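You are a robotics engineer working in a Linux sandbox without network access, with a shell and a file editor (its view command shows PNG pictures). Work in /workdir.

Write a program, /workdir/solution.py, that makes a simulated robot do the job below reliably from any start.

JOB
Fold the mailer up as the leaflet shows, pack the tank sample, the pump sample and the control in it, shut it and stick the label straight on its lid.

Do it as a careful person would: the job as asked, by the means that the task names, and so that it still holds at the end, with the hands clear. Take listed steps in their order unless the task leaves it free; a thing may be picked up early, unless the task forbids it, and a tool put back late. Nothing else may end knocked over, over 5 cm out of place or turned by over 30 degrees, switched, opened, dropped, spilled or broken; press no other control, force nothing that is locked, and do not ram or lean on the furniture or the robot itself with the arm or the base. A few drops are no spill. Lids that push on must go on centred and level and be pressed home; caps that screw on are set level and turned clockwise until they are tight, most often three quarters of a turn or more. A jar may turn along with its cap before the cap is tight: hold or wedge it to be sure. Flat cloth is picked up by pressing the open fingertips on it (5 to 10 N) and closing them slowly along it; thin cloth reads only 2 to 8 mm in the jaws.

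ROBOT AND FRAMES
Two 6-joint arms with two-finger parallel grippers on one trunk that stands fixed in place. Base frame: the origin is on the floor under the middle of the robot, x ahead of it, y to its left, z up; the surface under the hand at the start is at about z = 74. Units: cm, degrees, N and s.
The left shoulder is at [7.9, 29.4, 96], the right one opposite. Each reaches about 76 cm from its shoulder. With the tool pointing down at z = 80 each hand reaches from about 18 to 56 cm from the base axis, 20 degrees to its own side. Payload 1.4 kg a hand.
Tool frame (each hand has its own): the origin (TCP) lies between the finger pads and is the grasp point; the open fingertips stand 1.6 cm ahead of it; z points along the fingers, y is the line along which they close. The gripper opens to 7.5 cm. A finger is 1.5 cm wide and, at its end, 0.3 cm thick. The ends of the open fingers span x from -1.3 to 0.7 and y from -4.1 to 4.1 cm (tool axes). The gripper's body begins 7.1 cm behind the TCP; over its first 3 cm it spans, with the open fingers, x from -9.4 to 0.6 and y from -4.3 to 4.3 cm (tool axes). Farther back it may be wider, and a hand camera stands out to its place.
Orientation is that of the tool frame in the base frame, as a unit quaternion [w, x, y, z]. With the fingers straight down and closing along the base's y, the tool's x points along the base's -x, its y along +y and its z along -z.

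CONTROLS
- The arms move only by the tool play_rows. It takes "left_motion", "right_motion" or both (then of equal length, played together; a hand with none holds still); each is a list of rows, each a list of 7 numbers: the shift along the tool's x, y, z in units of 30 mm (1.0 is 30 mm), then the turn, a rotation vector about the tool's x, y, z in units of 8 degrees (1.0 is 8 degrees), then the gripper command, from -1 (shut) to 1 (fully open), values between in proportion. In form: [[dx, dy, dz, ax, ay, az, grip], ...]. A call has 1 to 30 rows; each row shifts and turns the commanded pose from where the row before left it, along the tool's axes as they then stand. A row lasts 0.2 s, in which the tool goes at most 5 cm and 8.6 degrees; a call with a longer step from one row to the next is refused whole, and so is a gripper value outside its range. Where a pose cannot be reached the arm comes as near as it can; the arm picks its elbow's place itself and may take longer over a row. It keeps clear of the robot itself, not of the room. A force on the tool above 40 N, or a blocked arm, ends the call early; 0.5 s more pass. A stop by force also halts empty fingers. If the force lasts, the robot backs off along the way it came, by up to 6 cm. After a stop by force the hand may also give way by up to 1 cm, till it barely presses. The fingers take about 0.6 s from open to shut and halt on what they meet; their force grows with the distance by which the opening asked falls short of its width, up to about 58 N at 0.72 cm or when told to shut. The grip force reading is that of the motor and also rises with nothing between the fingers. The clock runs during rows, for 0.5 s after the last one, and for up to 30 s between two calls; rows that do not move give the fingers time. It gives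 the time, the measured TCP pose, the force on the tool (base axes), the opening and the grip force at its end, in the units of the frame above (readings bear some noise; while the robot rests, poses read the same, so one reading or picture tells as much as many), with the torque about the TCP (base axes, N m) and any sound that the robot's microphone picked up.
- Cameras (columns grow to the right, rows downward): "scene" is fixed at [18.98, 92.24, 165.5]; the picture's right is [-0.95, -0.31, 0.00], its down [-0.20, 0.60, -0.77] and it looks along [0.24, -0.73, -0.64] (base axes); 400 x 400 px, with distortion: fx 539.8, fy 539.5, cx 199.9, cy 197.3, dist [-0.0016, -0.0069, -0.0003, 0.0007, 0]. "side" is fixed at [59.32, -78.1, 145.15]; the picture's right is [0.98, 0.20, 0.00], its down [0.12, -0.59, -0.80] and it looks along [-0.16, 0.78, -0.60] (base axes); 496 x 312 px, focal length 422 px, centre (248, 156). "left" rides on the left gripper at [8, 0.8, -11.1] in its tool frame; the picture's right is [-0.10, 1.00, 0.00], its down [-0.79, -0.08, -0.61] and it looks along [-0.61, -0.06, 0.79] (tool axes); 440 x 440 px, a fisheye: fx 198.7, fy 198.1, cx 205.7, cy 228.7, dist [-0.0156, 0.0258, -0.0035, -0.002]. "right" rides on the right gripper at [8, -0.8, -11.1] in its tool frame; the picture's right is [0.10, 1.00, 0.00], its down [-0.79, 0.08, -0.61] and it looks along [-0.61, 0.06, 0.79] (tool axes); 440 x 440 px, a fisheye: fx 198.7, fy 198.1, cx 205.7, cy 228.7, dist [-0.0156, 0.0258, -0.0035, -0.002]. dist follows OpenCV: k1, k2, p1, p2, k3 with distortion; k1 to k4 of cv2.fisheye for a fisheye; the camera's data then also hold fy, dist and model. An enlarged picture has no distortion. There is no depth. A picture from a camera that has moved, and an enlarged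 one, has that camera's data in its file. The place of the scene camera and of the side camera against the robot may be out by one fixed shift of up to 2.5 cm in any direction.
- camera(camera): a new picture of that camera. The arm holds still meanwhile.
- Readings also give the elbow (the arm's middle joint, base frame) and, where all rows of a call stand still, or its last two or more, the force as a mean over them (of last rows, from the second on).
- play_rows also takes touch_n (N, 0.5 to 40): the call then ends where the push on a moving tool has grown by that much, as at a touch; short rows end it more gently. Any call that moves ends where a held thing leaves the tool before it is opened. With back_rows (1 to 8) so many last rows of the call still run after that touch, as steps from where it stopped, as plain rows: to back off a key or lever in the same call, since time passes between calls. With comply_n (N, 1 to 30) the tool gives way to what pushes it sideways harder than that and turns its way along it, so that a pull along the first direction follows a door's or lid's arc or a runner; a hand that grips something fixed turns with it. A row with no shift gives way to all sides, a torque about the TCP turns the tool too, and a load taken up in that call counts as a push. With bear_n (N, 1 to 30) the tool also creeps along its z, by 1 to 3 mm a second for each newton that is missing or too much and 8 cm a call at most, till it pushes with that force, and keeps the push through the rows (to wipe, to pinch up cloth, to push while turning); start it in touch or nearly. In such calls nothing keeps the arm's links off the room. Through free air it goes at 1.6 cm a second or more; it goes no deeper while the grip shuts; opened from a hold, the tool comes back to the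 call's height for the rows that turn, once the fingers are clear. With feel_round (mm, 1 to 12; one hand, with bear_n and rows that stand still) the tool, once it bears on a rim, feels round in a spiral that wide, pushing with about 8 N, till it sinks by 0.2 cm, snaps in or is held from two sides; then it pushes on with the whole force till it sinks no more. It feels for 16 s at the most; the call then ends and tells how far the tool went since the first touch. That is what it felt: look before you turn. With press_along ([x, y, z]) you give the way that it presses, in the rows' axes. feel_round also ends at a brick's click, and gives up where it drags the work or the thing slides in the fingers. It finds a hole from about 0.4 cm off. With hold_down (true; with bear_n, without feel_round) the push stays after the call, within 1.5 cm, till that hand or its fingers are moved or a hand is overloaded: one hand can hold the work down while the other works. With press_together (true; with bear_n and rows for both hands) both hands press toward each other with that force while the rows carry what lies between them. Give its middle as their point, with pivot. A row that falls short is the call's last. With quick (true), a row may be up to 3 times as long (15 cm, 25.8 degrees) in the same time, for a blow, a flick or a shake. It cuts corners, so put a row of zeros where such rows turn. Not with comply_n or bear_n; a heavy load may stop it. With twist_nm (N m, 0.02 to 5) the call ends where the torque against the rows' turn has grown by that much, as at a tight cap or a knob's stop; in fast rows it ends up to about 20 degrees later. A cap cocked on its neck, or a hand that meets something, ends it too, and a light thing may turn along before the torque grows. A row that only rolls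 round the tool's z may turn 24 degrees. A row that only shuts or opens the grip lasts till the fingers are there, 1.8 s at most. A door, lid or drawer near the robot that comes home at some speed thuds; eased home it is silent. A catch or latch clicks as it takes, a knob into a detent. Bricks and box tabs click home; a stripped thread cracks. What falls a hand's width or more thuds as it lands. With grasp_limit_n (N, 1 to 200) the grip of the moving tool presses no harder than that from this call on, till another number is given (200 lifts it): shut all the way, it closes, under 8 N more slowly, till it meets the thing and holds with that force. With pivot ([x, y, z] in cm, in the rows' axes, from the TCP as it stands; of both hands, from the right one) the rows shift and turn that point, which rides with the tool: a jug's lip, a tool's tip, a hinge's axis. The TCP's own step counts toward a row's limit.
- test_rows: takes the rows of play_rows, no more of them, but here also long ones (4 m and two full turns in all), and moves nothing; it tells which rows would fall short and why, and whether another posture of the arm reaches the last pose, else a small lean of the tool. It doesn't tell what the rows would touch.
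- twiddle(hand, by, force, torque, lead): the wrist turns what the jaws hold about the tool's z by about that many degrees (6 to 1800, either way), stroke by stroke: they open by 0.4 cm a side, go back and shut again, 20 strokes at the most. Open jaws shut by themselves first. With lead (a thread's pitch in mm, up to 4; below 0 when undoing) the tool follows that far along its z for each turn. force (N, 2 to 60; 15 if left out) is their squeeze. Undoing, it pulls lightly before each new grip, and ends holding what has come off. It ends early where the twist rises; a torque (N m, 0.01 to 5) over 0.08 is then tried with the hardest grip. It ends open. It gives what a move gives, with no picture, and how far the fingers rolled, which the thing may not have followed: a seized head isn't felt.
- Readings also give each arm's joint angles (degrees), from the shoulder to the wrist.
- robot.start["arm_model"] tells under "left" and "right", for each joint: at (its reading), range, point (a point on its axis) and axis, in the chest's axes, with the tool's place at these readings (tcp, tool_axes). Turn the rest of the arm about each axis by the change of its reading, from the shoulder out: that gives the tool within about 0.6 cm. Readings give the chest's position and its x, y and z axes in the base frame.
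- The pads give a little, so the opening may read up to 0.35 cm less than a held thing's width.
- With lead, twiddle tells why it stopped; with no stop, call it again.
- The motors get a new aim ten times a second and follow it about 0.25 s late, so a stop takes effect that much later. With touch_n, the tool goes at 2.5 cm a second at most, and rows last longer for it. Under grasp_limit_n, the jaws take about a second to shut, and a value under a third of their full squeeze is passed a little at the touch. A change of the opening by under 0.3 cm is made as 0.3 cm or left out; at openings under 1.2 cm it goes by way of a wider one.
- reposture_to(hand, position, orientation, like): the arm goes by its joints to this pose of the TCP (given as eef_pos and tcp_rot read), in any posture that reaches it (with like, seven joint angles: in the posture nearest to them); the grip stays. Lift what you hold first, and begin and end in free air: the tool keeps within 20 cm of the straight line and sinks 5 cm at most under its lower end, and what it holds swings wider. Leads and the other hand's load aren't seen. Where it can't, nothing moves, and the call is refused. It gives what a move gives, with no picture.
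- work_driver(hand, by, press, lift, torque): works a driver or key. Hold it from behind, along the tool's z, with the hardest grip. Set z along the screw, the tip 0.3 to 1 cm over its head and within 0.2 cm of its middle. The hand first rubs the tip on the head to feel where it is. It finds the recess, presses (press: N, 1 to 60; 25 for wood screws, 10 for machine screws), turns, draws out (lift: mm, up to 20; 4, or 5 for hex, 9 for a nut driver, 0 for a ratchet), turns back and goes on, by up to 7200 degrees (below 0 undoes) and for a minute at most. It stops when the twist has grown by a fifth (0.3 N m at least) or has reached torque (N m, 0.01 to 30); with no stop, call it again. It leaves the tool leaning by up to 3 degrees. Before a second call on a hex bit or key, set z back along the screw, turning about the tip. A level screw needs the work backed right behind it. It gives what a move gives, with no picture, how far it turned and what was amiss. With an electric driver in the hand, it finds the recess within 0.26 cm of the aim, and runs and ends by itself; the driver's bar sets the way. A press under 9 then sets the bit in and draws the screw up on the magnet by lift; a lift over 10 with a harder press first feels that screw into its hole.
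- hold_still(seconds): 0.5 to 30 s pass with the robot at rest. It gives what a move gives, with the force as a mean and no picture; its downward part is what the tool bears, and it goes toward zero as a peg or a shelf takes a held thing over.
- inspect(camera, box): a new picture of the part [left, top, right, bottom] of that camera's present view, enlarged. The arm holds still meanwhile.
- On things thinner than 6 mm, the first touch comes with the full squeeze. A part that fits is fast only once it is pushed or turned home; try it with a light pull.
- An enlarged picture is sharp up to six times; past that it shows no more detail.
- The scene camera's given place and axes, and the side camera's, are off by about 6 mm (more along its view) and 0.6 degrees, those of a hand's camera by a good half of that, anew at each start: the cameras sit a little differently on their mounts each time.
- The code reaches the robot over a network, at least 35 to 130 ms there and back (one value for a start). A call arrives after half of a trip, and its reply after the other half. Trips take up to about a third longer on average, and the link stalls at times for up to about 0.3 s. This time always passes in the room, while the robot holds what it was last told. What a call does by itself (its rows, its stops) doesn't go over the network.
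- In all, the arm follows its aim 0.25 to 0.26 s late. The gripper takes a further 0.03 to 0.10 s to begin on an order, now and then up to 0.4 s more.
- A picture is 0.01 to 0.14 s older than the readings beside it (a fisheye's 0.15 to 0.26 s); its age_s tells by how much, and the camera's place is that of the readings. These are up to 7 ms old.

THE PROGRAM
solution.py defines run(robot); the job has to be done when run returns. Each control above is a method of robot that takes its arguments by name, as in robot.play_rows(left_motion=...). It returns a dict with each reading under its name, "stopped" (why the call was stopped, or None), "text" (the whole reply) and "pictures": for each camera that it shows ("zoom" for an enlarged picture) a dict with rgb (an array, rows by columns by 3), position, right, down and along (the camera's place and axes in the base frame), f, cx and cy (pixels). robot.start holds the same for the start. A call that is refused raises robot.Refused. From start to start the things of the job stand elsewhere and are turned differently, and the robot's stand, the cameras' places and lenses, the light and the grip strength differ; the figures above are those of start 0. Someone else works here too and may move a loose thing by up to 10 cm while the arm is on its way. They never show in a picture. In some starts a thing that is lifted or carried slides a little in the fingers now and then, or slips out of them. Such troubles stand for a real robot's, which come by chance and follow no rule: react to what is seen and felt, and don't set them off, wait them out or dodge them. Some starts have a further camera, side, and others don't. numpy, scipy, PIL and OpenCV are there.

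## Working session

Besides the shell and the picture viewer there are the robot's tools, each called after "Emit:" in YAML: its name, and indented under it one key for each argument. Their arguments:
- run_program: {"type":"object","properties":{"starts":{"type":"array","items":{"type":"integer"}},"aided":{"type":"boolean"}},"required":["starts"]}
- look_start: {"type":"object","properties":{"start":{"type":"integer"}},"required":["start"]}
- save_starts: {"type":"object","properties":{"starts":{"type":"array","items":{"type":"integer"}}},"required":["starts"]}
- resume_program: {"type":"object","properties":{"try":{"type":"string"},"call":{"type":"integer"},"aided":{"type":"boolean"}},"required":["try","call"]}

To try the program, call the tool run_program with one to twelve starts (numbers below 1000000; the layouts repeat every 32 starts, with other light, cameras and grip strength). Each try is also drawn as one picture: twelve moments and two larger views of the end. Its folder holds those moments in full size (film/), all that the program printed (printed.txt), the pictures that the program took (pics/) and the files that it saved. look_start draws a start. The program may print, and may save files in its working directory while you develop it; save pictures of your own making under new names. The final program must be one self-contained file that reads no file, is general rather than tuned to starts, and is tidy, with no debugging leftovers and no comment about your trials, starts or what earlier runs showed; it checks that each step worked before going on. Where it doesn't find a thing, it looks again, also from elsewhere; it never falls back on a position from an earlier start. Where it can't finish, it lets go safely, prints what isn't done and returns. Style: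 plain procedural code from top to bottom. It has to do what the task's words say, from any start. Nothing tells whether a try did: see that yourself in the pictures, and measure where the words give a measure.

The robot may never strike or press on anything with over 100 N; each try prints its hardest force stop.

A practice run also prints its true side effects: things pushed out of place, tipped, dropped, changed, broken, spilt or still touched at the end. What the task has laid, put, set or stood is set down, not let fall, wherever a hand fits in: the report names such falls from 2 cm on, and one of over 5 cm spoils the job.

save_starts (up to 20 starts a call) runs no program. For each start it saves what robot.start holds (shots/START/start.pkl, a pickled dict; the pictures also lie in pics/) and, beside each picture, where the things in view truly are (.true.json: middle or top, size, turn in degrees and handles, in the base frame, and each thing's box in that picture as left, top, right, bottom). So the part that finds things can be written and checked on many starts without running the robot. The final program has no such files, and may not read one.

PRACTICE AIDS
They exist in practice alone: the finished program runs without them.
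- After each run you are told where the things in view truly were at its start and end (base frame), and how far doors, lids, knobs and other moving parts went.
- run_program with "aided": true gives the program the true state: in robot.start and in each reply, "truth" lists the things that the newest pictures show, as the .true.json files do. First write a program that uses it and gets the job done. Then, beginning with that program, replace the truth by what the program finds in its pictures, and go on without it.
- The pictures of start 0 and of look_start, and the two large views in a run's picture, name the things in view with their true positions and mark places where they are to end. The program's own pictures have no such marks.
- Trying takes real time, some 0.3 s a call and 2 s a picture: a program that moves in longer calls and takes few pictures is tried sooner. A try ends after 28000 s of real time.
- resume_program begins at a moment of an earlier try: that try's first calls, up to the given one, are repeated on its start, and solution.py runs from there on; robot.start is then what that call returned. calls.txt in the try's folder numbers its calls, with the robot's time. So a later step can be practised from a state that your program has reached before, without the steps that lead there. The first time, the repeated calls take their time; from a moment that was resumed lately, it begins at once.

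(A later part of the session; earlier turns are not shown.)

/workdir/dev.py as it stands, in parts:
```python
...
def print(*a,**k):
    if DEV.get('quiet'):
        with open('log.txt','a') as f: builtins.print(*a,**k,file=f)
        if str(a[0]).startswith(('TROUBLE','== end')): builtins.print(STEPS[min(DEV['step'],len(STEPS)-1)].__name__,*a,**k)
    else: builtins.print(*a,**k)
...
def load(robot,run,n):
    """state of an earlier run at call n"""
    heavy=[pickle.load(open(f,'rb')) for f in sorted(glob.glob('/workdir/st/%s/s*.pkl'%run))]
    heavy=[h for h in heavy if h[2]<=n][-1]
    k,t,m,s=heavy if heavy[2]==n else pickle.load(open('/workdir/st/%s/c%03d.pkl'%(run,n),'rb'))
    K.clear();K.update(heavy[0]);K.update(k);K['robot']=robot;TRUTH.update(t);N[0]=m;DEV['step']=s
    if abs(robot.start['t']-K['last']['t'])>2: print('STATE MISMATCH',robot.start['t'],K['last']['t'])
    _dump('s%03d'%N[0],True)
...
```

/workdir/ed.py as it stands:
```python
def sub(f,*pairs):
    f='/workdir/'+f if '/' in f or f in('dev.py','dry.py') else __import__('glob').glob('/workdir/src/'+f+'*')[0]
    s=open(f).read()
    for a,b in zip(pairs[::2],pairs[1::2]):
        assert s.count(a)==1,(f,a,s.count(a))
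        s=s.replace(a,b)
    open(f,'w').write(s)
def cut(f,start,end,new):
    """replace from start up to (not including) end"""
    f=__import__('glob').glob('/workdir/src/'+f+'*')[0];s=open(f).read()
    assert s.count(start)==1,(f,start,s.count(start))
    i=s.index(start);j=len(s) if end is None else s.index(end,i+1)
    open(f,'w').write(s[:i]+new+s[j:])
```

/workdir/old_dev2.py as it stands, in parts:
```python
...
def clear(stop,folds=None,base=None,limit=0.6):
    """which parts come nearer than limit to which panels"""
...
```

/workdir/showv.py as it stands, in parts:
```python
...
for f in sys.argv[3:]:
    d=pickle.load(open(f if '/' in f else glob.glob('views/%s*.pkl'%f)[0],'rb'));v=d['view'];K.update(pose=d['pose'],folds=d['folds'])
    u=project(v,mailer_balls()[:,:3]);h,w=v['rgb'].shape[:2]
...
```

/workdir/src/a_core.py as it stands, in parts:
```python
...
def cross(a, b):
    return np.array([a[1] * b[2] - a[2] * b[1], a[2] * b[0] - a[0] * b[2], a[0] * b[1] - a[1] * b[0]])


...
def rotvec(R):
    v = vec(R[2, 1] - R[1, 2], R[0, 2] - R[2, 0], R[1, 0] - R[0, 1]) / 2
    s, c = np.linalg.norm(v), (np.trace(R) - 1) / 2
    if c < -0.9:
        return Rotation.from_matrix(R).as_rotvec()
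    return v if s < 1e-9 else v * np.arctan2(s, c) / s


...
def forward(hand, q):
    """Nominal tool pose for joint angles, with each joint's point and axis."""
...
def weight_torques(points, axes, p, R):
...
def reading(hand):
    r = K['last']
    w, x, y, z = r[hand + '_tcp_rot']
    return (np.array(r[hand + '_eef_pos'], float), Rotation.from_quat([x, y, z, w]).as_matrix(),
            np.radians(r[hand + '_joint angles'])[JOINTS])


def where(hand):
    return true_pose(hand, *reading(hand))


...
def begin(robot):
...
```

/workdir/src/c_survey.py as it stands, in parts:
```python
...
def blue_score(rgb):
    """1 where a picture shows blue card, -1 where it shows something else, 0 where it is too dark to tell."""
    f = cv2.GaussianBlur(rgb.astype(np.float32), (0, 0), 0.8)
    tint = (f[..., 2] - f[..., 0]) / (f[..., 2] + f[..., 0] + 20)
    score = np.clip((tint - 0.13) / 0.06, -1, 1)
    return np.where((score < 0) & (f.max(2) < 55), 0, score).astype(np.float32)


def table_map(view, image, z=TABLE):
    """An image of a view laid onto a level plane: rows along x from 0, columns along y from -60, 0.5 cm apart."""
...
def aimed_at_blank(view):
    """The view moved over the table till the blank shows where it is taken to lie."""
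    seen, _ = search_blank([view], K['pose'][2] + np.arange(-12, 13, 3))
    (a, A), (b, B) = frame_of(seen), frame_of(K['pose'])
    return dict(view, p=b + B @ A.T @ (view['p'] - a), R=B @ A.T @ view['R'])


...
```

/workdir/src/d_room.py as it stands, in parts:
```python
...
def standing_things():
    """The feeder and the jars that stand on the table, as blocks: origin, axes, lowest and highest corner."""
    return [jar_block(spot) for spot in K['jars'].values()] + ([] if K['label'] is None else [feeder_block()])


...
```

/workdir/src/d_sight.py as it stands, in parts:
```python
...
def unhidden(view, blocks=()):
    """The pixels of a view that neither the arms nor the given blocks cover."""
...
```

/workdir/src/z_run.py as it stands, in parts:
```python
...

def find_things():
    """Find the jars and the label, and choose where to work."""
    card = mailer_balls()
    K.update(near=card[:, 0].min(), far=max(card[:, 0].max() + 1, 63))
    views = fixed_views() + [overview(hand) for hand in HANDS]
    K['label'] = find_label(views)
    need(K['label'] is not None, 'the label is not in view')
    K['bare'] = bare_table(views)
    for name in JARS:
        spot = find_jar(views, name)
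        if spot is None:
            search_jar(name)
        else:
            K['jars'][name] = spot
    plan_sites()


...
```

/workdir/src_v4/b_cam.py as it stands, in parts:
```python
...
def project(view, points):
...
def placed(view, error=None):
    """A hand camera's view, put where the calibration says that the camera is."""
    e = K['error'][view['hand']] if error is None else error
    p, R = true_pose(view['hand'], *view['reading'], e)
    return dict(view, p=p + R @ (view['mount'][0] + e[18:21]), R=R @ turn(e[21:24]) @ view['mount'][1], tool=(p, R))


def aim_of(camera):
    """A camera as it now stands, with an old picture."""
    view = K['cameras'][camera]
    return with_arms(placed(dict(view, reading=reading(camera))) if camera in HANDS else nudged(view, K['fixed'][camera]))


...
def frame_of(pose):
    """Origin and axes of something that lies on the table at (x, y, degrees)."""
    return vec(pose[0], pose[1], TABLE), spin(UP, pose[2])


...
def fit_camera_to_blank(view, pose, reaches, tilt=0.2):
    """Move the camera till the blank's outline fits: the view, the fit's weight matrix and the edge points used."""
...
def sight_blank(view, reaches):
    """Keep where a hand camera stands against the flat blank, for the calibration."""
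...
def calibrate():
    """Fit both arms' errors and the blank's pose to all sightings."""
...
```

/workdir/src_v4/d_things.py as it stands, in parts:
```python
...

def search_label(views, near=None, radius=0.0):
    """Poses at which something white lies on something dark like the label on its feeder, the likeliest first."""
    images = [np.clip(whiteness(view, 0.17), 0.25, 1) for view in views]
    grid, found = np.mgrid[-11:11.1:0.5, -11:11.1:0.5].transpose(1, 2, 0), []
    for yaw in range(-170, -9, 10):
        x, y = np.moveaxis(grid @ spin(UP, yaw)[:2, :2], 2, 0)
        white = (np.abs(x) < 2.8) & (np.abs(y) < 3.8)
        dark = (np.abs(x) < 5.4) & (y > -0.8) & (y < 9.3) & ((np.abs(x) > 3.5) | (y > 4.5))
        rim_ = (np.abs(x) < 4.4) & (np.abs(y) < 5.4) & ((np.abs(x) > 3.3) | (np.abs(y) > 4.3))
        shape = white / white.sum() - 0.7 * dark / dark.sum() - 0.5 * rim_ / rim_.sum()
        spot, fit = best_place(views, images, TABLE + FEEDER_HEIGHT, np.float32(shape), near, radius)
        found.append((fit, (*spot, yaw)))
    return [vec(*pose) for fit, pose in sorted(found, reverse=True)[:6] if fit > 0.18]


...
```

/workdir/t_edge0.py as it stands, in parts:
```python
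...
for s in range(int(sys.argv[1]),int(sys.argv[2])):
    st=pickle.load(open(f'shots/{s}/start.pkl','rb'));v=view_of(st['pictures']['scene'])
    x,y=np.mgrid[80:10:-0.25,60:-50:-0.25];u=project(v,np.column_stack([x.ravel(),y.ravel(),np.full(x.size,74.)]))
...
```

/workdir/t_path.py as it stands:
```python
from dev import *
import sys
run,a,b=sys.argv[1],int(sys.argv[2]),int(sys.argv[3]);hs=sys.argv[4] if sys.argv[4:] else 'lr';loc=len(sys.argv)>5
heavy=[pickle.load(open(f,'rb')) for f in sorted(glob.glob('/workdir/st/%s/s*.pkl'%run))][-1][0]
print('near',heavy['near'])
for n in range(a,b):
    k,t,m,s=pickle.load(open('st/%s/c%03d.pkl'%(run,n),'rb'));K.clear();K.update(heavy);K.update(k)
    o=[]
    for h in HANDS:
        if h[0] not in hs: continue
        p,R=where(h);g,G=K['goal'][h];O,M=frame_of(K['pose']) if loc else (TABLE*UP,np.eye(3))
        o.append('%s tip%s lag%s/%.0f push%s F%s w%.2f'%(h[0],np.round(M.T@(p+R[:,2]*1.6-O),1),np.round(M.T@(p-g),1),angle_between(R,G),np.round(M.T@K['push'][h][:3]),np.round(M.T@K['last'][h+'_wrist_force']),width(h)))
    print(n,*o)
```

View /workdir/v/a.png

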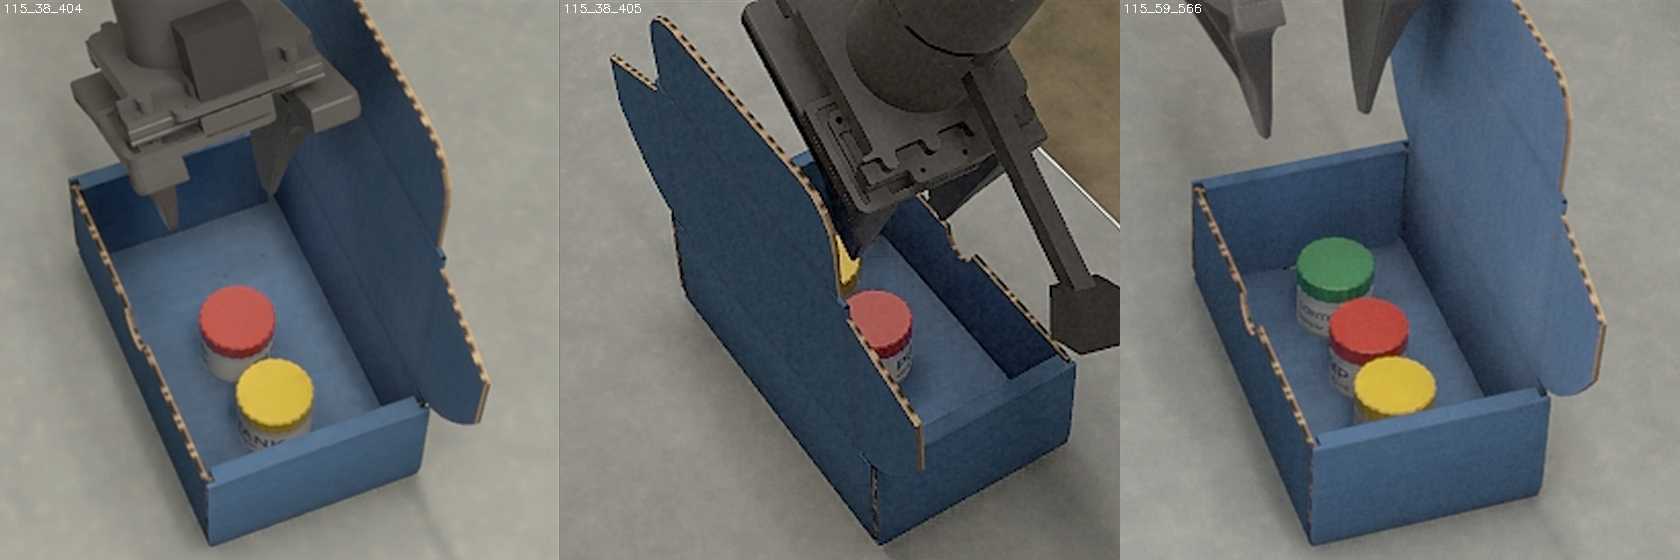

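```bash
cd /workdir; cat > showl.py <<'E'
# showl.py cols size r files: crop round the label on its feeder
from dev import *
import sys
out=[];cols,size,rr=int(sys.argv[1]),int(sys.argv[2]),float(sys.argv[3])
for f in sys.argv[4:]:
    d=pickle.load(open(glob.glob('views/%s*.pkl'%f)[0],'rb'));v=d['view'];o,A=frame_of(d['label']);o=o+7.5*UP
    u=project(v,o+np.vstack([np.eye(3),-np.eye(3)])*rr);h,w=v['rgb'].shape[:2]
    lo=u.min(0);hi=u.max(0);c=(lo+hi)/2;r=max((hi-lo).max()/2,20);s=size/2/r
    im=cv2.warpAffine(v['rgb'][:,:,::-1],np.array([[s,0,size/2-s*c[0]],[0,s,size/2-s*c[1]]]),(size,size),flags=cv2.INTER_CUBIC)
    im=np.uint8(255*(im/255.)**0.65)
    cv2.polylines(im,[np.int32((project(v,o+np.array([(-3,-4,0),(3,-4,0),(3,4,0),(-3,4,0)])@A.T)-c)*s+size/2)],True,(0,255,255),1,cv2.LINE_AA)
    cv2.putText(im,f[-16:],(3,12),0,0.4,(255,255,255));out.append(im)
while len(out)%cols: out.append(out[0]*0)
cv2.imwrite('v/a.png',np.vstack([np.hstack(out[i:i+cols]) for i in range(0,len(out),cols)]))
E
python3 showl.py 3 500 8 115_53_598 115_53_600 115_53_607 115_53_624 115_53_626 115_53_599; python3 - <<'E'
from dev import *
for run,n in (('115_53',602),('115_59',683),('112_0',0)):
    if not n: continue
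    heavy=[pickle.load(open(f,'rb')) for f in sorted(glob.glob('/workdir/st/%s/s*.pkl'%run))][-1][0]
    k,t,m,s=pickle.load(open('st/%s/c%03d.pkl'%(run,n),'rb'));K.clear();K.update(heavy);K.update(k)
    o,A=frame_of(K['label']);p,R=where('right');print(run,'tool axes in label frame (cols)\n',A.T@R,'tip',A.T@(p+1.6*R[:,2]-o),t['label'],K['toff'])
E
```

```text
115_53 tool axes in label frame (cols)
 [[0.87 -0 0.5]
 [-0.32 -0.76 0.56]
 [0.38 -0.64 -0.66]] tip [0.08 -2.48 7.68] {'name': 'label', 'centre': [41.0, -23.7, 81.0], 'size': [6.0, 8.0, 0.0], 'yaw': -76.0, 'tilt': 4, 'foot_top_z': [80.1, 81.8], 'n': 602} [-0.58 -0.14 0.62]
115_59 tool axes in label frame (cols)
 [[0.99 -0 0.17]
 [-0.14 -0.64 0.76]
 [0.11 -0.77 -0.63]] tip [0.09 -2.45 7.7] {'name': 'label', 'centre': [33.6, -24.3, 81.5], 'size': [6.0, 8.0, 0.0], 'yaw': -105.0, 'tilt': 0, 'foot_top_z': [81.5, 81.6], 'n': 683} [1.72 0.38 0.41]
```

View /workdir/v/a.png

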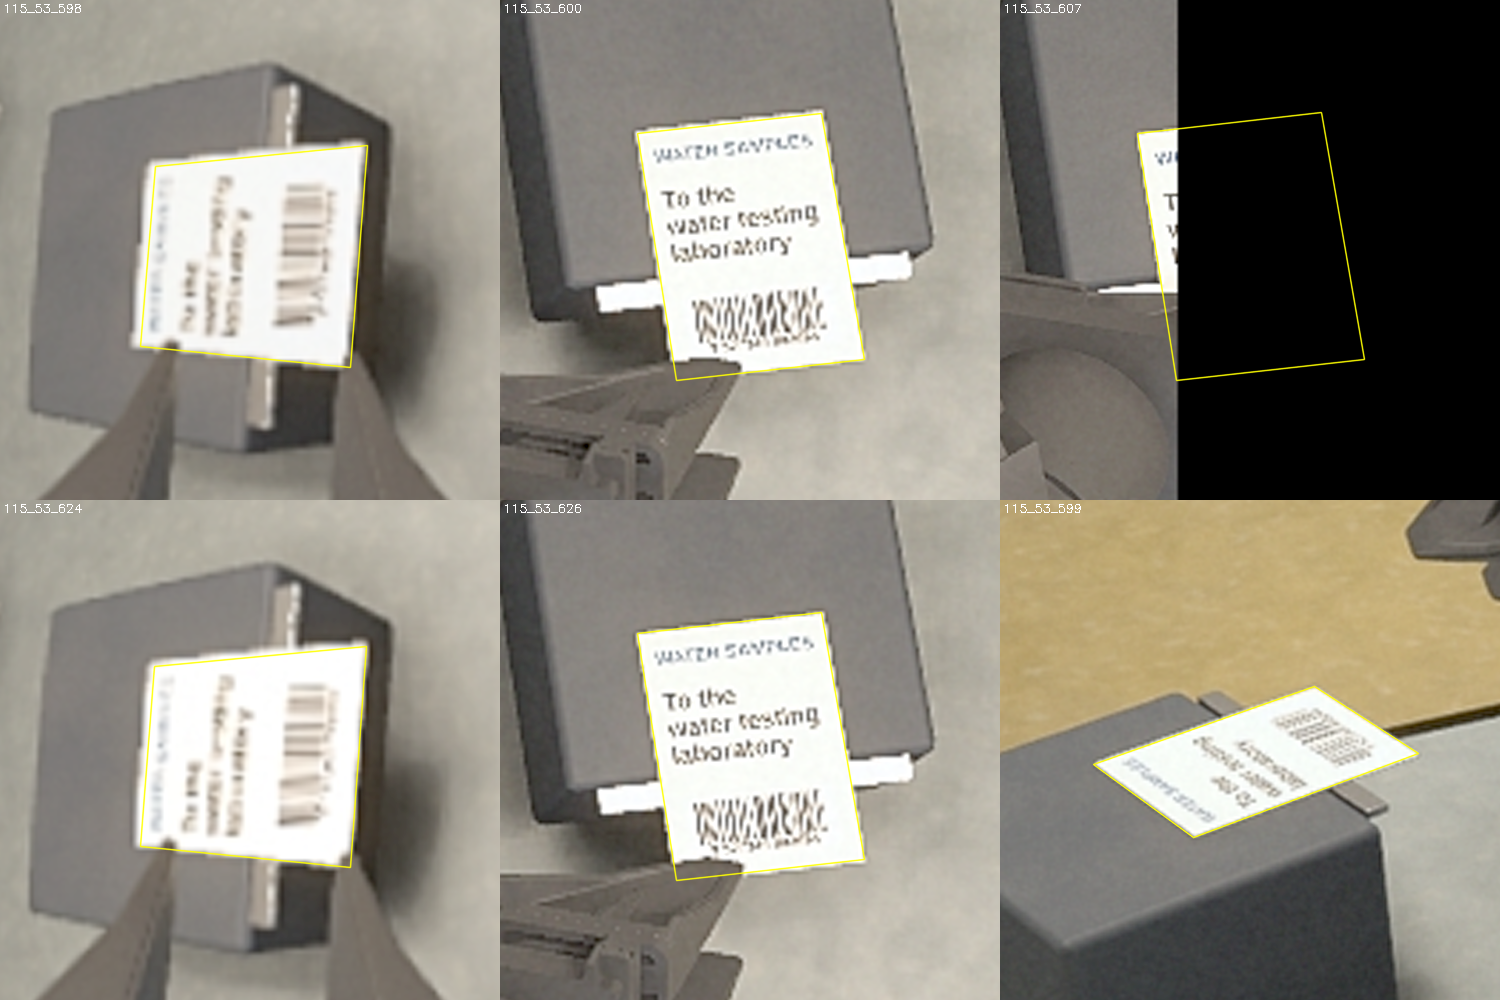

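```bash
cd /workdir; cat > t_cal.py <<'E'
from dev import *
import sys
run=sys.argv[1];lo,hi=int(sys.argv[2]),int(sys.argv[3])
heavy=pickle.load(open(sorted(glob.glob('/workdir/st/%s/s*.pkl'%run))[0],'rb'))[0];K.update(heavy)
fs=[f for f in sorted(glob.glob('views/%s_*'%run)) if lo<=int(f.split('_')[2])<hi and f.endswith(('left.pkl','right.pkl'))]
K['pose']=pickle.load(open(fs[0],'rb'))['pose'];K['tips']=pickle.load(open('st/%s/c%03d.pkl'%(run,hi-1),'rb'))[0]['tips']
for f in fs:
    v=placed(pickle.load(open(f,'rb'))['view'])
    a=aimed_at_blank(v);cnt=fit_camera_to_blank(a,K['pose'],(16,10,6,3,2))[2]
    if sight_blank(a,(16,10,6,3,2)): calibrate()
    print(f[6:],cnt,np.round([s['misfit'] for s in K['sights']],1),K['pose'])
print(K['tips']);print({h:np.round((K['error'][h]-ERROR_MEAN)/ERROR_SPREAD,1) for h in HANDS})
E
python3 t_cal.py 115_37 0 33 | cut -c1-250; grep -h misfits runs/11[2-5]*/log.txt | sed 's/.*misfits//' | cut -c1-70
```

```text
115_37_006_left.pkl 138 [0.1] [35.11 17.68 -102.06]
115_37_008_left.pkl 136 [0.6 0.6] [35.12 17.71 -101.98]
115_37_010_left.pkl 99 [0.8 0.5 1] [35.25 17.62 -101.96]
115_37_012_left.pkl 141 [1.3 0.8 1.7 1.7] [34.89 17.66 -101.85]
115_37_014_left.pkl 178 [1.4 0.5 1.4 2.1 1.8] [34.84 17.7 -101.57]
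115_37_018_right.pkl 213 [1.4 0.5 1.4 2.2 1.8 0.1] [36.35 17.49 -101.49]
115_37_020_right.pkl 162 [1.5 0.9 1.6 2.5 1.7 4.8 26.5] [36.34 17.14 -99.07]
115_37_022_right.pkl 184 [1.4 0.7 1.5 2.4 1.7 8.2 26.6 5] [36.3 16.88 -100.15]
115_37_024_right.pkl 193 [1.4 0.6 1.5 2.3 1.8 11.9 26.9 4.3 3] [36.35 17.05 -100.58]
115_37_026_right.pkl 187 [1.3 0.5 1.4 2.2 1.8 17.2 27.1 3.8 2.2 4.2] [36.47 17.52 -101.28]
115_37_028_right.pkl 190 [1.4 0.5 1.4 2.2 1.8 17.6 28.2 3 2.4 2.6 4.9] [36.36 17.65 -101.49]
115_37_032_left.pkl 203 [1.4 0.5 1.5 2 1.9 17.5 28.4 2.9 2.4 2.6 4.5 0.8] [36.35 17.65 -101.5]
{'left': array([0.35, -0.09, -0.48]), 'right': array([0.28, -0.43, 0.15])}
{'left': array([-0.1, -0.1, 0.3, 0.4, 0.9, -0.3, 1.2, -0.1, -0.4, 0.4, 0.2, 0, 0, 0, -0.1, -0.2, 0.1, 0, 1.3, -0.4, -1.1, -0.8, -0.8, 0.2]), 'right': array([0.6, 0.4, 0.9, -1.6, -0.4, 0.6, -1.2, 0.1, -0.4, -0.8, -0.5, 0.2, 0, -3.3, 0.3, 1.3, 0.1, 0, 
 [1.5 0.8 1.3 2 1.7 1.2 1.2 1 0.9 1 1.3 0.8] ['scene', 'right', 'left'
 [0.9 0.9 1.8 1.4 1 1.9 0.8 1.7 1.7 1.3 1.7 1.2] ['scene', 'right', 'l
 [1.2 0.7 1.1 1.9 1.8 1.1 0.8 1.4 1 1.6 1.3 0.9] ['scene', 'right', 'l
 [1.1 1.7 1.2 1.6 2.1 1.5 0.6 0.7 2 1.2 1.2 1.3] ['scene', 'right', 'l
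 [1 1.1 1.7 2.3 1.1 1.3 0.7 1.2 1.1 1.6 1.3 0.9] ['scene', 'right', 'l
 [1.1 1.3 1.6 2.3 1.8 1.3 1.7 0.8 1.5 1.4 1.3 1.1] ['scene', 'right', 
 [1.1 1.3 1.5 2 0.9 0.8 1.1 1 1.2 2.2 2 2.6] ['scene', 'right', 'left'
 [1.8 0.7 1 2.5 2.5 1.4 0.8 1.2 0.9 1 1.7 4] ['scene', 'right', 'left'
 [1 0.6 1.1 1.9 1.6 0.9 0.9 0.7 1.3 1.7 1.5 1.3] ['scene', 'right', 'l
 [1.5 0.8 2 2.2 1.8 1.3 1 0.7 1.7 1.2 1 0.9] ['scene', 'right', 'left'
 [0.9 1.5 1.7 2 1.5 1.4 0.8 0.7 1.8 2.4 2.1 2.2] ['scene', 'right', 'l
 [1.1 1.4 2.7 2.3 1 0.7 1.1 0.9 1.2 2.1 2 2.5] ['scene', 'right', 'lef
 [0.8 1.1 1.7 1.9 1.6 1 0.8 1.3 1.3 2.1 1.8 1.3] ['scene', 'right', 'l
 [0.5 1.6 1 1.6 1.1 0.6 1 0.9 0.6 1.4 1.6 1.6] ['scene', 'right', 'lef
 [0.6 0.8 1.2 1.4 1.6 1.1 1.1 1.2 1.4 1.1 1.5 1.1] ['scene', 'right', 
 [0.9 0.8 1.2 0.6 1.4 0.5 1.1 0.9 1.1 1.7 2 1.6] ['scene', 'right', 'l
 [1 1 1.4 1.1 1.5 0.7 1 1 0.7 1.9 2.1 2] ['scene', 'right', 'left', 's
```

```bash
cd /workdir; python3 t_path.py 115_37 16 29 r 2>&1 | tail -1;  python3 - <<'E'
from dev import *
heavy=pickle.load(open('/workdir/st/115_37/s000.pkl','rb'))[0]
for n in (16,17,18,19,20,21,22,23,25,27):
    k,t,m,s=pickle.load(open('st/115_37/c%03d.pkl'%n,'rb'));K.clear();K.update(heavy);K.update(k)
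    print(n,K['last']['right_joint angles'],np.round(np.degrees(K['command']['right'][2]-reading('right')[2]),1),K['last']['right_eef_pos'],K['last']['right_wrist_force'],K['last']['right_moment'],K['last']['text'].count('leant'))
E
RAW=1 python3 showv.py 3 440 115_37_018 115_37_020 115_37_022
```

```text
KeyError: 'near'
16 [-20.0, -2.7, 0.0, 107.6, 75.0, 90.8, -36.1] [0.5 0.4 -0.4 0.4 -0.5 -0.1] [26.12, -40.33, 97.87] [-1.0, -0.3, -1.0] [-0.06, 0.02, -0.03] 0
17 [46.9, 55.2, 0.0, 39.0, 78.6, 89.4, 37.3] [0.2 -0.3 0.3 -1.3 0.1 0.1] [36.76, 7.06, 91.03] [2.9, 2.2, 1.0] [-0.02, 0.05, -0.01] 0
18 [46.9, 55.2, 0.0, 39.0, 78.6, 89.4, 37.3] [0.2 -0.3 0.3 -1.3 0.1 0.1] [36.76, 7.06, 91.03] [2.9, 2.2, 1.0] [-0.02, 0.05, -0.01] 0
19 [51.9, 37.7, 0.0, 87.0, 38.2, 113.4, 47.9] [0 -0.4 -1.5 1 0 0.1] [37.22, 3.91, 84.13] [-1.6, -3.8, -2.7] [0.09, -0.03, 0.05] 0
20 [51.9, 37.7, 0.0, 87.0, 38.2, 113.4, 47.9] [0 -0.4 -1.5 1 0 0.1] [37.22, 3.91, 84.13] [-1.6, -3.8, -2.7] [0.09, -0.03, 0.05] 0
21 [47.6, 31.5, 0.0, 96.2, 18.9, 86.6, 4.1] [-0.2 -0.1 -0.3 0.1 -0.4 -0.4] [37.66, 6.62, 85.83] [3.8, 5.1, -0.8] [-0.03, 0.01, -0.07] 0
22 [47.6, 31.5, 0.0, 96.2, 18.9, 86.6, 4.1] [-0.2 -0.1 -0.3 0.1 -0.4 -0.4] [37.66, 6.62, 85.83] [3.8, 5.1, -0.8] [-0.03, 0.01, -0.07] 0
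23 [40.8, 35.9, 0.0, 88.6, 30.7, 60.4, -39.2] [-0.1 0.6 -0.8 0.7 -0.1 -0.4] [38.3, 5.59, 85.93] [-0.7, -0.3, -0.2] [-0.02, 0.01, 0.02] 0
25 [49.0, 57.2, 0.0, 44.4, 79.6, 86.0, -35.3] [0.2 0.7 0.2 0.3 0.2 0.3] [36.76, 3.3, 87.21] [4.4, 5.5, 1.5] [0.0, 0.04, 0.0] 0
27 [40.7, 35.8, 0.0, 89.7, 35.5, 84.5, 77.5] [0.3 -0.2 -0.1 0 0.2 0.1] [38.24, 5.51, 85.51] [-3.0, -3.7, -0.4] [0.04, -0.07, 0.09] 0
```

View /workdir/v/a.png

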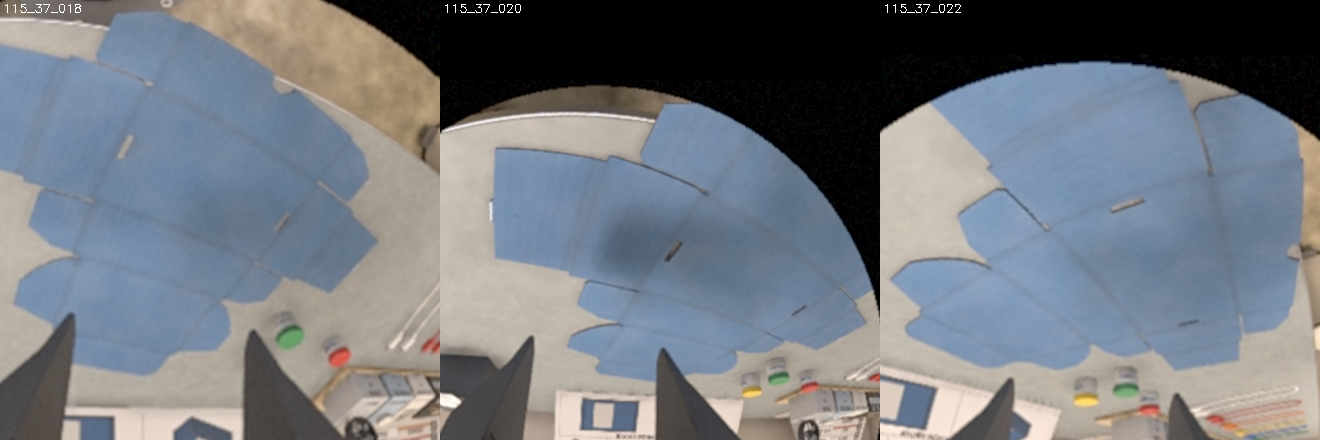

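```bash
cd /workdir; cat >> t_cal.py <<'E'
bad=[s for s in K['sights'] if s['misfit']>8];K['sights']=[s for s in K['sights'] if s['misfit']<=8];calibrate();calibrate()
print(np.round([s['misfit'] for s in K['sights']],1),np.round((K['error']['right']-ERROR_MEAN)/ERROR_SPREAD,1))
for s in bad+K['sights'][5:9]:
    v=placed(s['view']);o,A=frame_of(K['pose']);d=np.r_[o+A@s['p']-v['p'],rotvec(A@s['R']@v['R'].T)]
    a,B,pts,ax=forward('right',s['view']['reading'][2]);J=np.vstack([np.cross(ax,v['p']-pts).T,ax.T])
    print('d',d[:3],np.degrees(d[3:]),'dq',np.degrees(np.linalg.solve(J,d)),'tq',weight_torques(pts,ax,a,B))
E
python3 t_cal.py 115_37 0 33 | tail -7| cut -c1-250;python3 t_cal.py 115_37 33 66 | tail -10 | cut -c1-250; cat runs/115_start37/pics/021_right.json | head -30 | tr -d '\n ' | cut -c1-600
```

```text
[1.4 0.5 1.5 2 2 1.8 2.5 2.1 4.1 0.8] [1.1 -0.1 -0.4 -1.5 -0.3 0.8 -1.3 -0.3 -0.6 -0.8 -0.2 0.4 0 -1.2 0.5 1.2 0.2 0 0.4 -0.4 0.4 1.8 -0.3 -1.2]
d [0.49 0.3 0.88] [1.88 -1.24 -0.02] dq [-0.24 0.87 -4.25 1.17 -0.4 -0.17] tq [0 11.63 5.14 0.26 0.02 -0]
d [-0.63 -1.17 -0.94] [-2.64 2.04 0.01] dq [-0.28 0.38 2.08 0.75 -0.06 -0.31] tq [0 9.96 5.13 0.51 -0.21 0]
d [-0.04 0.13 -0.03] [-0.08 0.07 0.06] dq [0.17 0.24 -0.3 0.15 0.06 0.08] tq [0 9.56 5.43 0.91 0.03 -0]
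d [-0.19 -0.02 -0.02] [-0.14 0.03 -0.04] dq [0.17 -0.24 0.48 -0.21 0.16 0.17] tq [0 9.94 5.31 0.68 0.25 -0]
d [-0.05 0.02 0.01] [0.32 -0 -0.04] dq [0.02 -0.31 0.42 -0.36 -0.21 0.05] tq [0 11.62 4.98 0.03 0.03 -0]
d [0.25 -0.16 0.02] [-0.11 -0.2 0.19] dq [-0.35 0.2 -0.51 0.29 0.02 -0.58] tq [0 9.8 5.18 0.58 0.08 -0.01]
115_37_065_left.pkl 201 [1.5 0.6 1.7 2.1 1.6 10.2 28.5 2.5 1.6 2.5 3.1 0.8] [36.39 17.71 -101.4]
{'left': array([0.34, -0.04, -0.44]), 'right': array([0.1, -0.29, 0.19])}
{'left': array([-0.2, -0.2, 0.4, 0.4, 0.9, -0.3, 1.3, -0.1, -0.3, 0.5, 0.3, 0.1, 0, -0.1, 0.1, -0.1, 0.1, 0, 1.2, -0.3, -1, -0.8, -0.6, 0.4]), 'right': array([0.5, 0.4, 0.9, -1.6, -0.4, 0.5, -1.3, 0.1, -0.1, -0.5, -0.4, 0.2, 0, -2.6, 0.2, 0.7, 0.1, 0
[1.5 0.6 1.6 2.1 1.6 1.5 1.6 1.3 2.5 0.8] [1 -0.1 -0.4 -1.5 -0.2 0.7 -1.4 -0.4 -0.5 -0.5 -0.2 0.4 0 -0.7 0.3 0.7 0.2 0 0.2 -0.2 0.5 1.6 -0.4 -0.9]
d [0.4 0.17 0.4] [1.27 -0.85 -0.01] dq [-0.25 0.44 -2.14 0.2 -0.27 -0.2] tq [0 11.55 5.18 0.3 0.02 -0]
d [-0.66 -1.17 -0.98] [-2.57 1.97 0.07] dq [-0.23 0.25 2.32 0.54 -0.09 -0.32] tq [0 9.95 5.19 0.54 -0.2 0]
d [-0.07 0.06 -0.05] [-0.02 -0.01 0.13] dq [0.15 0.04 0.05 -0.09 0.02 0] tq [0 9.51 5.44 0.91 0.03 -0]
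d [-0.11 0.01 -0.02] [-0.14 -0.05 0.01] dq [0.13 -0.11 0.25 -0.12 0.18 0.06] tq [0 9.91 5.31 0.67 0.25 -0]
d [-0.02 -0.02 -0.01] [0.2 -0.01 0.04] dq [-0 -0.3 0.49 -0.34 -0.12 -0.05] tq [0 11.58 4.97 0.02 0.03 -0]
d [0.2 -0.05 0.07] [-0.09 0.01 -0.05] dq [-0.22 0.18 -0.49 0.4 0 -0.18] tq [0 9.74 5.16 0.58 0.08 -0.01]
{"position":[28.28,4.13,101.3],"right":[-0.2671,0.9601,0.0826],"down":[0.7051,0.1363,0.6959],"along":[0.6569,0.2442,-0.7134],"f":198.7,"cx":205.7,"cy":228.7,"fy":198.1,"dist":[-0.0156,0.0258,-0.0035,-0.002],"model":"fisheye","age_s":0.252}
```

```bash
cd /workdir; cp -r src src_v5; cat ed.py; python3 - <<'E'
from ed import *
sub('d_things','def search_label(','''def table_edge(views):
    """How far ahead the table begins: at the farthest sharp change of colour that runs right across the views. None if they show none."""
    changes = []
    for view in map(uncovered, views):
        free = cv2.erode(np.uint8((table_map(view, view['open']) > 0.9) & (table_map(view, blue_score(view['rgb'])) < -0.5) | (
            table_map(view, view['open']) > 0.9) & (table_map(view, view['rgb'].max(2).astype(np.float32)) < 60)), np.ones((9, 3)))
        colour = np.log(np.stack([table_map(view, channel) for channel in cv2.split(view['rgb'].astype(np.float32))], 2) + 8)
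        step = cv2.filter2D(colour, -1, np.float32([-1, -1, 0, 0, 0, 1, 1]) / 2)
        changes.append([np.linalg.norm(np.median(step[k, 60:190][free[k, 60:190] > 0], 0)) if free[k, 60:190].sum() > 24 else np.nan
                        for k in range(28, 86)])
    return np.array(changes)


def search_label(''')
E
cat > t_edge1.py <<'E'
from dev import *
import matplotlib;matplotlib.use('Agg');import matplotlib.pyplot as plt
fig,ax=plt.subplots(8,4,figsize=(17,13))
for s in range(32):
    class R: start=pickle.load(open(f'shots/{s}/start.pkl','rb'))
    begin(R);views=[aim_of(c) for c in K['cameras']]
    c=table_edge(views);a=ax.flat[s]
    for n,r in zip(K['cameras'],c): a.plot(np.arange(28,86)/2,r,label=n)
    a.set_ylim(0,1);a.set_title(str(s),y=0.7);a.grid()
ax.flat[0].legend();plt.tight_layout();plt.savefig('v/a.png',dpi=90)
E
python3 t_edge1.py
```

```text
def sub(f,*pairs):
    f='/workdir/'+f if '/' in f or f in('dev.py','dry.py') else __import__('glob').glob('/workdir/src/'+f+'*')[0]
    s=open(f).read()
    for a,b in zip(pairs[::2],pairs[1::2]):
        assert s.count(a)==1,(f,a,s.count(a))
        s=s.replace(a,b)
    open(f,'w').write(s)
def cut(f,start,end,new):
    """replace from start up to (not including) end"""
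    f=__import__('glob').glob('/workdir/src/'+f+'*')[0];s=open(f).read()
    assert s.count(start)==1,(f,start,s.count(start))
    i=s.index(start);j=len(s) if end is None else s.index(end,i+1)
    open(f,'w').write(s[:i]+new+s[j:])Traceback (most recent call last):
  File "/workdir/t_edge1.py", line 2, in <module>
    import matplotlib;matplotlib.use('Agg');import matplotlib.pyplot as plt
    ^^^^^^^^^^^^^^^^^
ModuleNotFoundError: No module named 'matplotlib'
```

View /workdir/v/a.png

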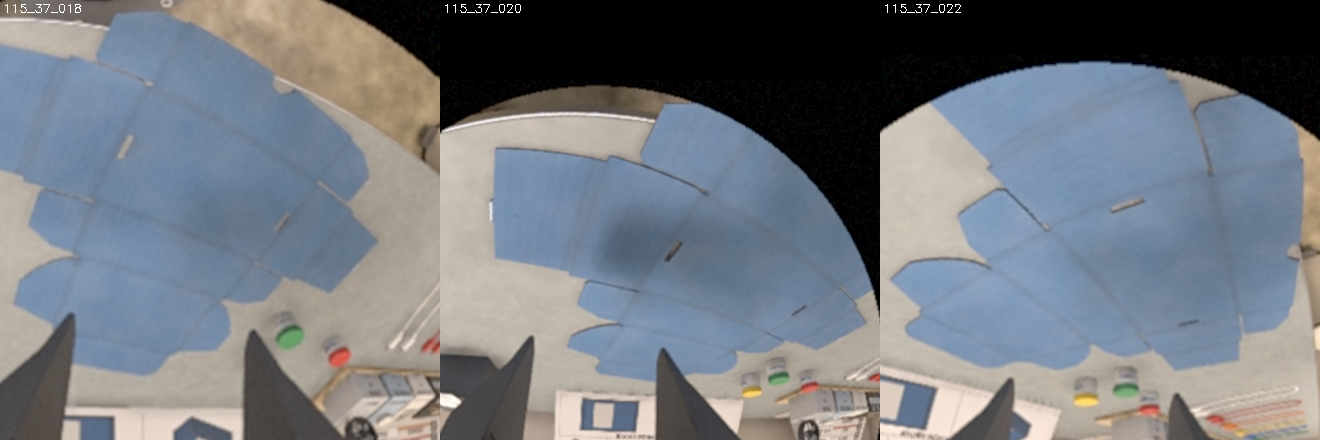

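```bash
cd /workdir; python3 - <<'E'
from ed import *
cut('d_things','def table_edge(','def search_label(','''def table_edge(views):
    """How far ahead the table begins: at the farthest sharp change of colour that runs right across the views. None if they show none."""
    seen, changed, x = 0, 0, np.arange(0, 100, 0.5)
    for view in map(uncovered, views):
        card_free = (blue_score(view['rgb']) <= 0) * view['open']
        free = cv2.erode(np.uint8(table_map(view, card_free) > 0.9), np.ones((9, 3)))[:, 60:190]
        colour = np.log(np.stack([table_map(view, channel) for channel in cv2.split(view['rgb'].astype(np.float32))], 2) + 8)
        step = np.linalg.norm(cv2.filter2D(colour, -1, np.float32([[-1], [-1], [0], [0], [0], [1], [1]]) / 2), axis=2)[:, 60:190]
        seen, changed = seen + free.sum(1), changed + (free * (step > 0.2)).sum(1)
    share = changed / (seen + 12) * ((x > 15) & (x < 44))
    if share.max() < 0.5:
        return None
    last = (x > x[share >= 0.5].max() - 3) & (share >= 0.5)
    K['share']=share
    return np.average(x[last], weights=share[last])


''')
E
cat > t_edge1.py <<'E'
from dev import *
for s in range(32):
    class R: start=pickle.load(open(f'shots/{s}/start.pkl','rb'))
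    begin(R);o=[]
    for cams in (['scene'],list(K['cameras'])):
        e=table_edge([aim_of(c) for c in cams]);o.append('None' if e is None else '%.1f %.2f/%.2f'%(e,K['share'][int(2*e)-2:int(2*e)+3].max(),K['share'][int(2*e)+7:].max()))
    print(s,*o,sep=' | ',end='\n' if s%2 else '          ')
print('runs')
for run in sorted({f.split('/')[1][:-len(f.split('_',2)[2])-1] for f in glob.glob('views/11[2-5]_*')}):
    try: h=[pickle.load(open(f,'rb')) for f in sorted(glob.glob('/workdir/st/%s/s*.pkl'%run))]
    except Exception: continue
    if len(h)<3 or h[0][2]>0: continue
    K.clear();K.update(h[2][0])
    fs=[f for f in sorted(glob.glob('views/%s_*'%run)) if h[1][2]<int(f.split('_')[2])<=h[2][2]]
    e=table_edge([pickle.load(open(f,'rb'))['view'] for f in fs])
    print(run,int(run.split('_')[1])%32,len(fs),'None' if e is None else '%.1f %.2f/%.2f'%(e-K['toff'][0],K['share'][int(2*e)-2:int(2*e)+3].max(),K['share'][int(2*e)+7:].max()))
E
python3 t_edge1.py
```

```text
0 | 26.2 0.91/0.33 | 26.2 0.83/0.29          1 | 29.8 0.68/0.28 | 29.7 0.92/0.23
2 | 24.5 0.85/0.29 | 24.8 0.96/0.23          3 | 34.7 0.68/0.00 | 35.7 0.87/0.01
4 | 34.2 0.88/0.17 | 35.2 0.95/0.17          5 | 24.2 0.81/0.29 | 25.2 0.76/0.22
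6 | 26.3 0.89/0.23 | 25.3 0.94/0.25          7 | 23.7 0.78/0.25 | 24.6 0.94/0.26
8 | 29.3 0.83/0.16 | 29.5 0.67/0.21          9 | 25.7 0.92/0.49 | 43.2 0.53/0.00
10 | 24.7 0.68/0.42 | 25.2 0.81/0.25          11 | 36.2 0.79/0.02 | 35.7 0.92/0.01
12 | 24.0 0.90/0.16 | 24.7 0.97/0.06          13 | 31.7 0.92/0.03 | 31.3 0.91/0.02
14 | 25.0 0.79/0.45 | 25.2 0.93/0.39          15 | 30.2 0.77/0.10 | 30.3 0.82/0.22
16 | 39.8 0.60/0.19 | 40.8 0.53/0.00          17 | 19.3 0.84/0.27 | 19.2 0.92/0.26
18 | 18.8 0.88/0.19 | 18.8 0.73/0.25          19 | 39.5 0.61/0.24 | 41.7 0.61/0.00
20 | 35.2 0.87/0.00 | 35.2 0.84/0.16          21 | 24.7 0.92/0.30 | 25.2 0.89/0.42
22 | 42.3 0.60/0.00 | 21.7 0.75/0.34          23 | 23.2 0.83/0.21 | 40.8 0.59/0.00
24 | 23.7 0.88/0.30 | 25.7 0.89/0.09          25 | 40.5 0.60/0.00 | 42.2 0.58/0.00
26 | 24.7 0.91/0.32 | 24.2 0.84/0.38          27 | 20.2 0.83/0.32 | 18.7 0.82/0.40
28 | 21.3 0.89/0.23 | 20.6 0.87/0.39          29 | 24.8 0.89/0.11 | 25.6 0.96/0.15
30 | 34.8 0.83/0.00 | 34.7 0.83/0.09          31 | 34.7 0.84/0.00 | 35.2 0.77/0.06
runs
112_0 0 4 25.0 0.94/0.22
112_1 1 4 30.1 0.95/0.02
112_12 12 4 25.2 0.94/0.04
112_14 14 4 25.2 0.94/0.41
112_2 2 4 25.2 0.89/0.17
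112_29 29 4 25.1 0.96/0.23
115_35 3 4 35.2 0.91/0.06
115_36 4 4 35.2 0.96/0.26
115_38 6 4 25.0 0.95/0.24
115_41 9 4 42.7 0.52/0.00
115_46 14 4 25.2 0.95/0.42
115_47 15 4 30.0 0.93/0.19
115_51 19 4 42.3 0.63/0.00
115_53 21 4 37.3 0.60/0.41
115_55 23 4 41.8 0.59/0.00
115_57 25 4 42.5 0.61/0.00
115_59 27 4 20.0 0.95/0.41
```

```bash
cd /workdir; python3 - <<'E'
from ed import *
cut('d_things','def table_edge(','def search_label(','''def colour_map(view):
    """A view laid onto the table (as of table_map), as logarithms of its colours."""
    return np.log(np.stack([table_map(view, channel) for channel in cv2.split(cv2.GaussianBlur(view['rgb'], (0, 0), 1).astype(np.float32))], 2) + 8)


def table_edge(views):
    """How far ahead the table begins: at the farthest even step in colour that runs right across the views. None if they show none."""
    x = np.arange(0, 100, 0.5)
    seen, stepping = np.full(len(x), 20), np.zeros(len(x))
    for view in views:
        bare = table_map(view, (blue_score(view['rgb']) <= 0) * np.float32(unhidden(view, standing_things()))) > 0.9
        free = cv2.erode(np.uint8(bare), np.ones((9, 3)))[:, 60:190] > 0
        steps = cv2.filter2D(colour_map(view), -1, np.float32([[-1], [-1], [0], [0], [0], [1], [1]]) / 2)[:, 60:190]
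        for k in np.flatnonzero((free.sum(1) > 10) & (x > 15) & (x < 44)):
            usual = np.median(steps[k, free[k]], 0)
            seen[k] += free[k].sum()
            stepping[k] += (steps[k, free[k]] @ usual > 0.18 * np.linalg.norm(usual)).sum() * (np.linalg.norm(usual) > 0.18)
    share = stepping / seen
    K['share'] = share
    clear = share > max(0.45, 0.75 * share.max())
    return x[clear & (x > x[clear].max() - 3)].mean() if clear.any() else None


''')
E
sed -i "s/begin(R);o=\[\]/begin(R);o=[];T=__import__('t_truth').truth(s);K['label']=vec(*T['label']['centre'][:2],T['label']['yaw'])/" t_edge1.py; python3 t_edge1.py
```

```text
0 | 26.2 0.86/0.00 | 26.0 0.81/0.00          1 | 30.0 0.59/0.21 | 29.8 0.79/0.17
2 | 24.8 0.77/0.00 | 24.8 0.94/0.13          3 | 16.2 0.83/0.60 | 35.8 0.84/0.00
4 | 34.2 0.81/0.00 | 34.8 0.93/0.07          5 | 23.8 0.72/0.00 | 25.2 0.61/0.20
6 | 26.2 0.79/0.00 | 25.5 0.93/0.00          7 | 23.2 0.68/0.00 | 24.2 0.90/0.00
8 | 29.2 0.74/0.00 | 29.8 0.63/0.00          9 | 25.8 0.75/0.33 | 25.2 0.91/0.47
10 | 24.8 0.56/0.33 | 25.5 0.81/0.07          11 | 36.2 0.70/0.00 | 35.5 0.89/0.00
12 | 24.0 0.84/0.00 | 24.5 0.92/0.00          13 | 31.5 0.87/0.00 | 31.5 0.92/0.00
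14 | 25.0 0.69/0.00 | 24.8 0.90/0.00          15 | 30.0 0.67/0.00 | 31.0 0.78/0.00
16 | 28.8 0.80/0.51 | 30.2 0.88/0.46          17 | 19.2 0.75/0.25 | 19.5 0.83/0.05
18 | 19.0 0.81/0.00 | 19.0 0.67/0.16          19 | 27.8 0.75/0.45 | 28.8 0.78/0.19
20 | 35.2 0.80/0.00 | 35.0 0.75/0.00          21 | 24.8 0.87/0.00 | 25.2 0.85/0.00
22 | 19.0 0.52/0.00 | 22.0 0.67/0.00          23 | 22.8 0.74/0.00 | 25.2 0.71/0.00
24 | 23.8 0.81/0.00 | 25.8 0.91/0.00          25 | 19.0 0.70/0.39 | 19.0 0.86/0.15
26 | 24.8 0.86/0.00 | 24.0 0.80/0.14          27 | 20.0 0.76/0.00 | 19.0 0.81/0.00
28 | 21.5 0.83/0.00 | 19.8 0.82/0.17          29 | 24.8 0.83/0.00 | 25.1 0.93/0.15
30 | 34.8 0.75/0.00 | 34.5 0.85/0.00          31 | 34.5 0.78/0.00 | 35.8 0.74/0.00
runs
112_0 0 4 24.9 0.91/0.00
112_1 1 4 29.7 0.91/0.00
112_12 12 4 25.2 0.91/0.00
112_14 14 4 25.2 0.91/0.00
112_2 2 4 25.2 0.83/0.00
112_29 29 4 25.1 0.93/0.00
115_35 3 4 35.0 0.86/0.00
115_36 4 4 35.2 0.94/0.00
115_38 6 4 25.0 0.92/0.00
115_41 9 4 24.9 0.92/0.09
115_46 14 4 25.2 0.91/0.13
115_47 15 4 30.0 0.90/0.00
115_51 19 4 29.8 0.93/0.00
115_53 21 4 24.8 0.93/0.00
115_55 23 4 25.3 0.93/0.00
115_57 25 4 20.0 0.67/0.11
115_59 27 4 20.0 0.92/0.00
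```

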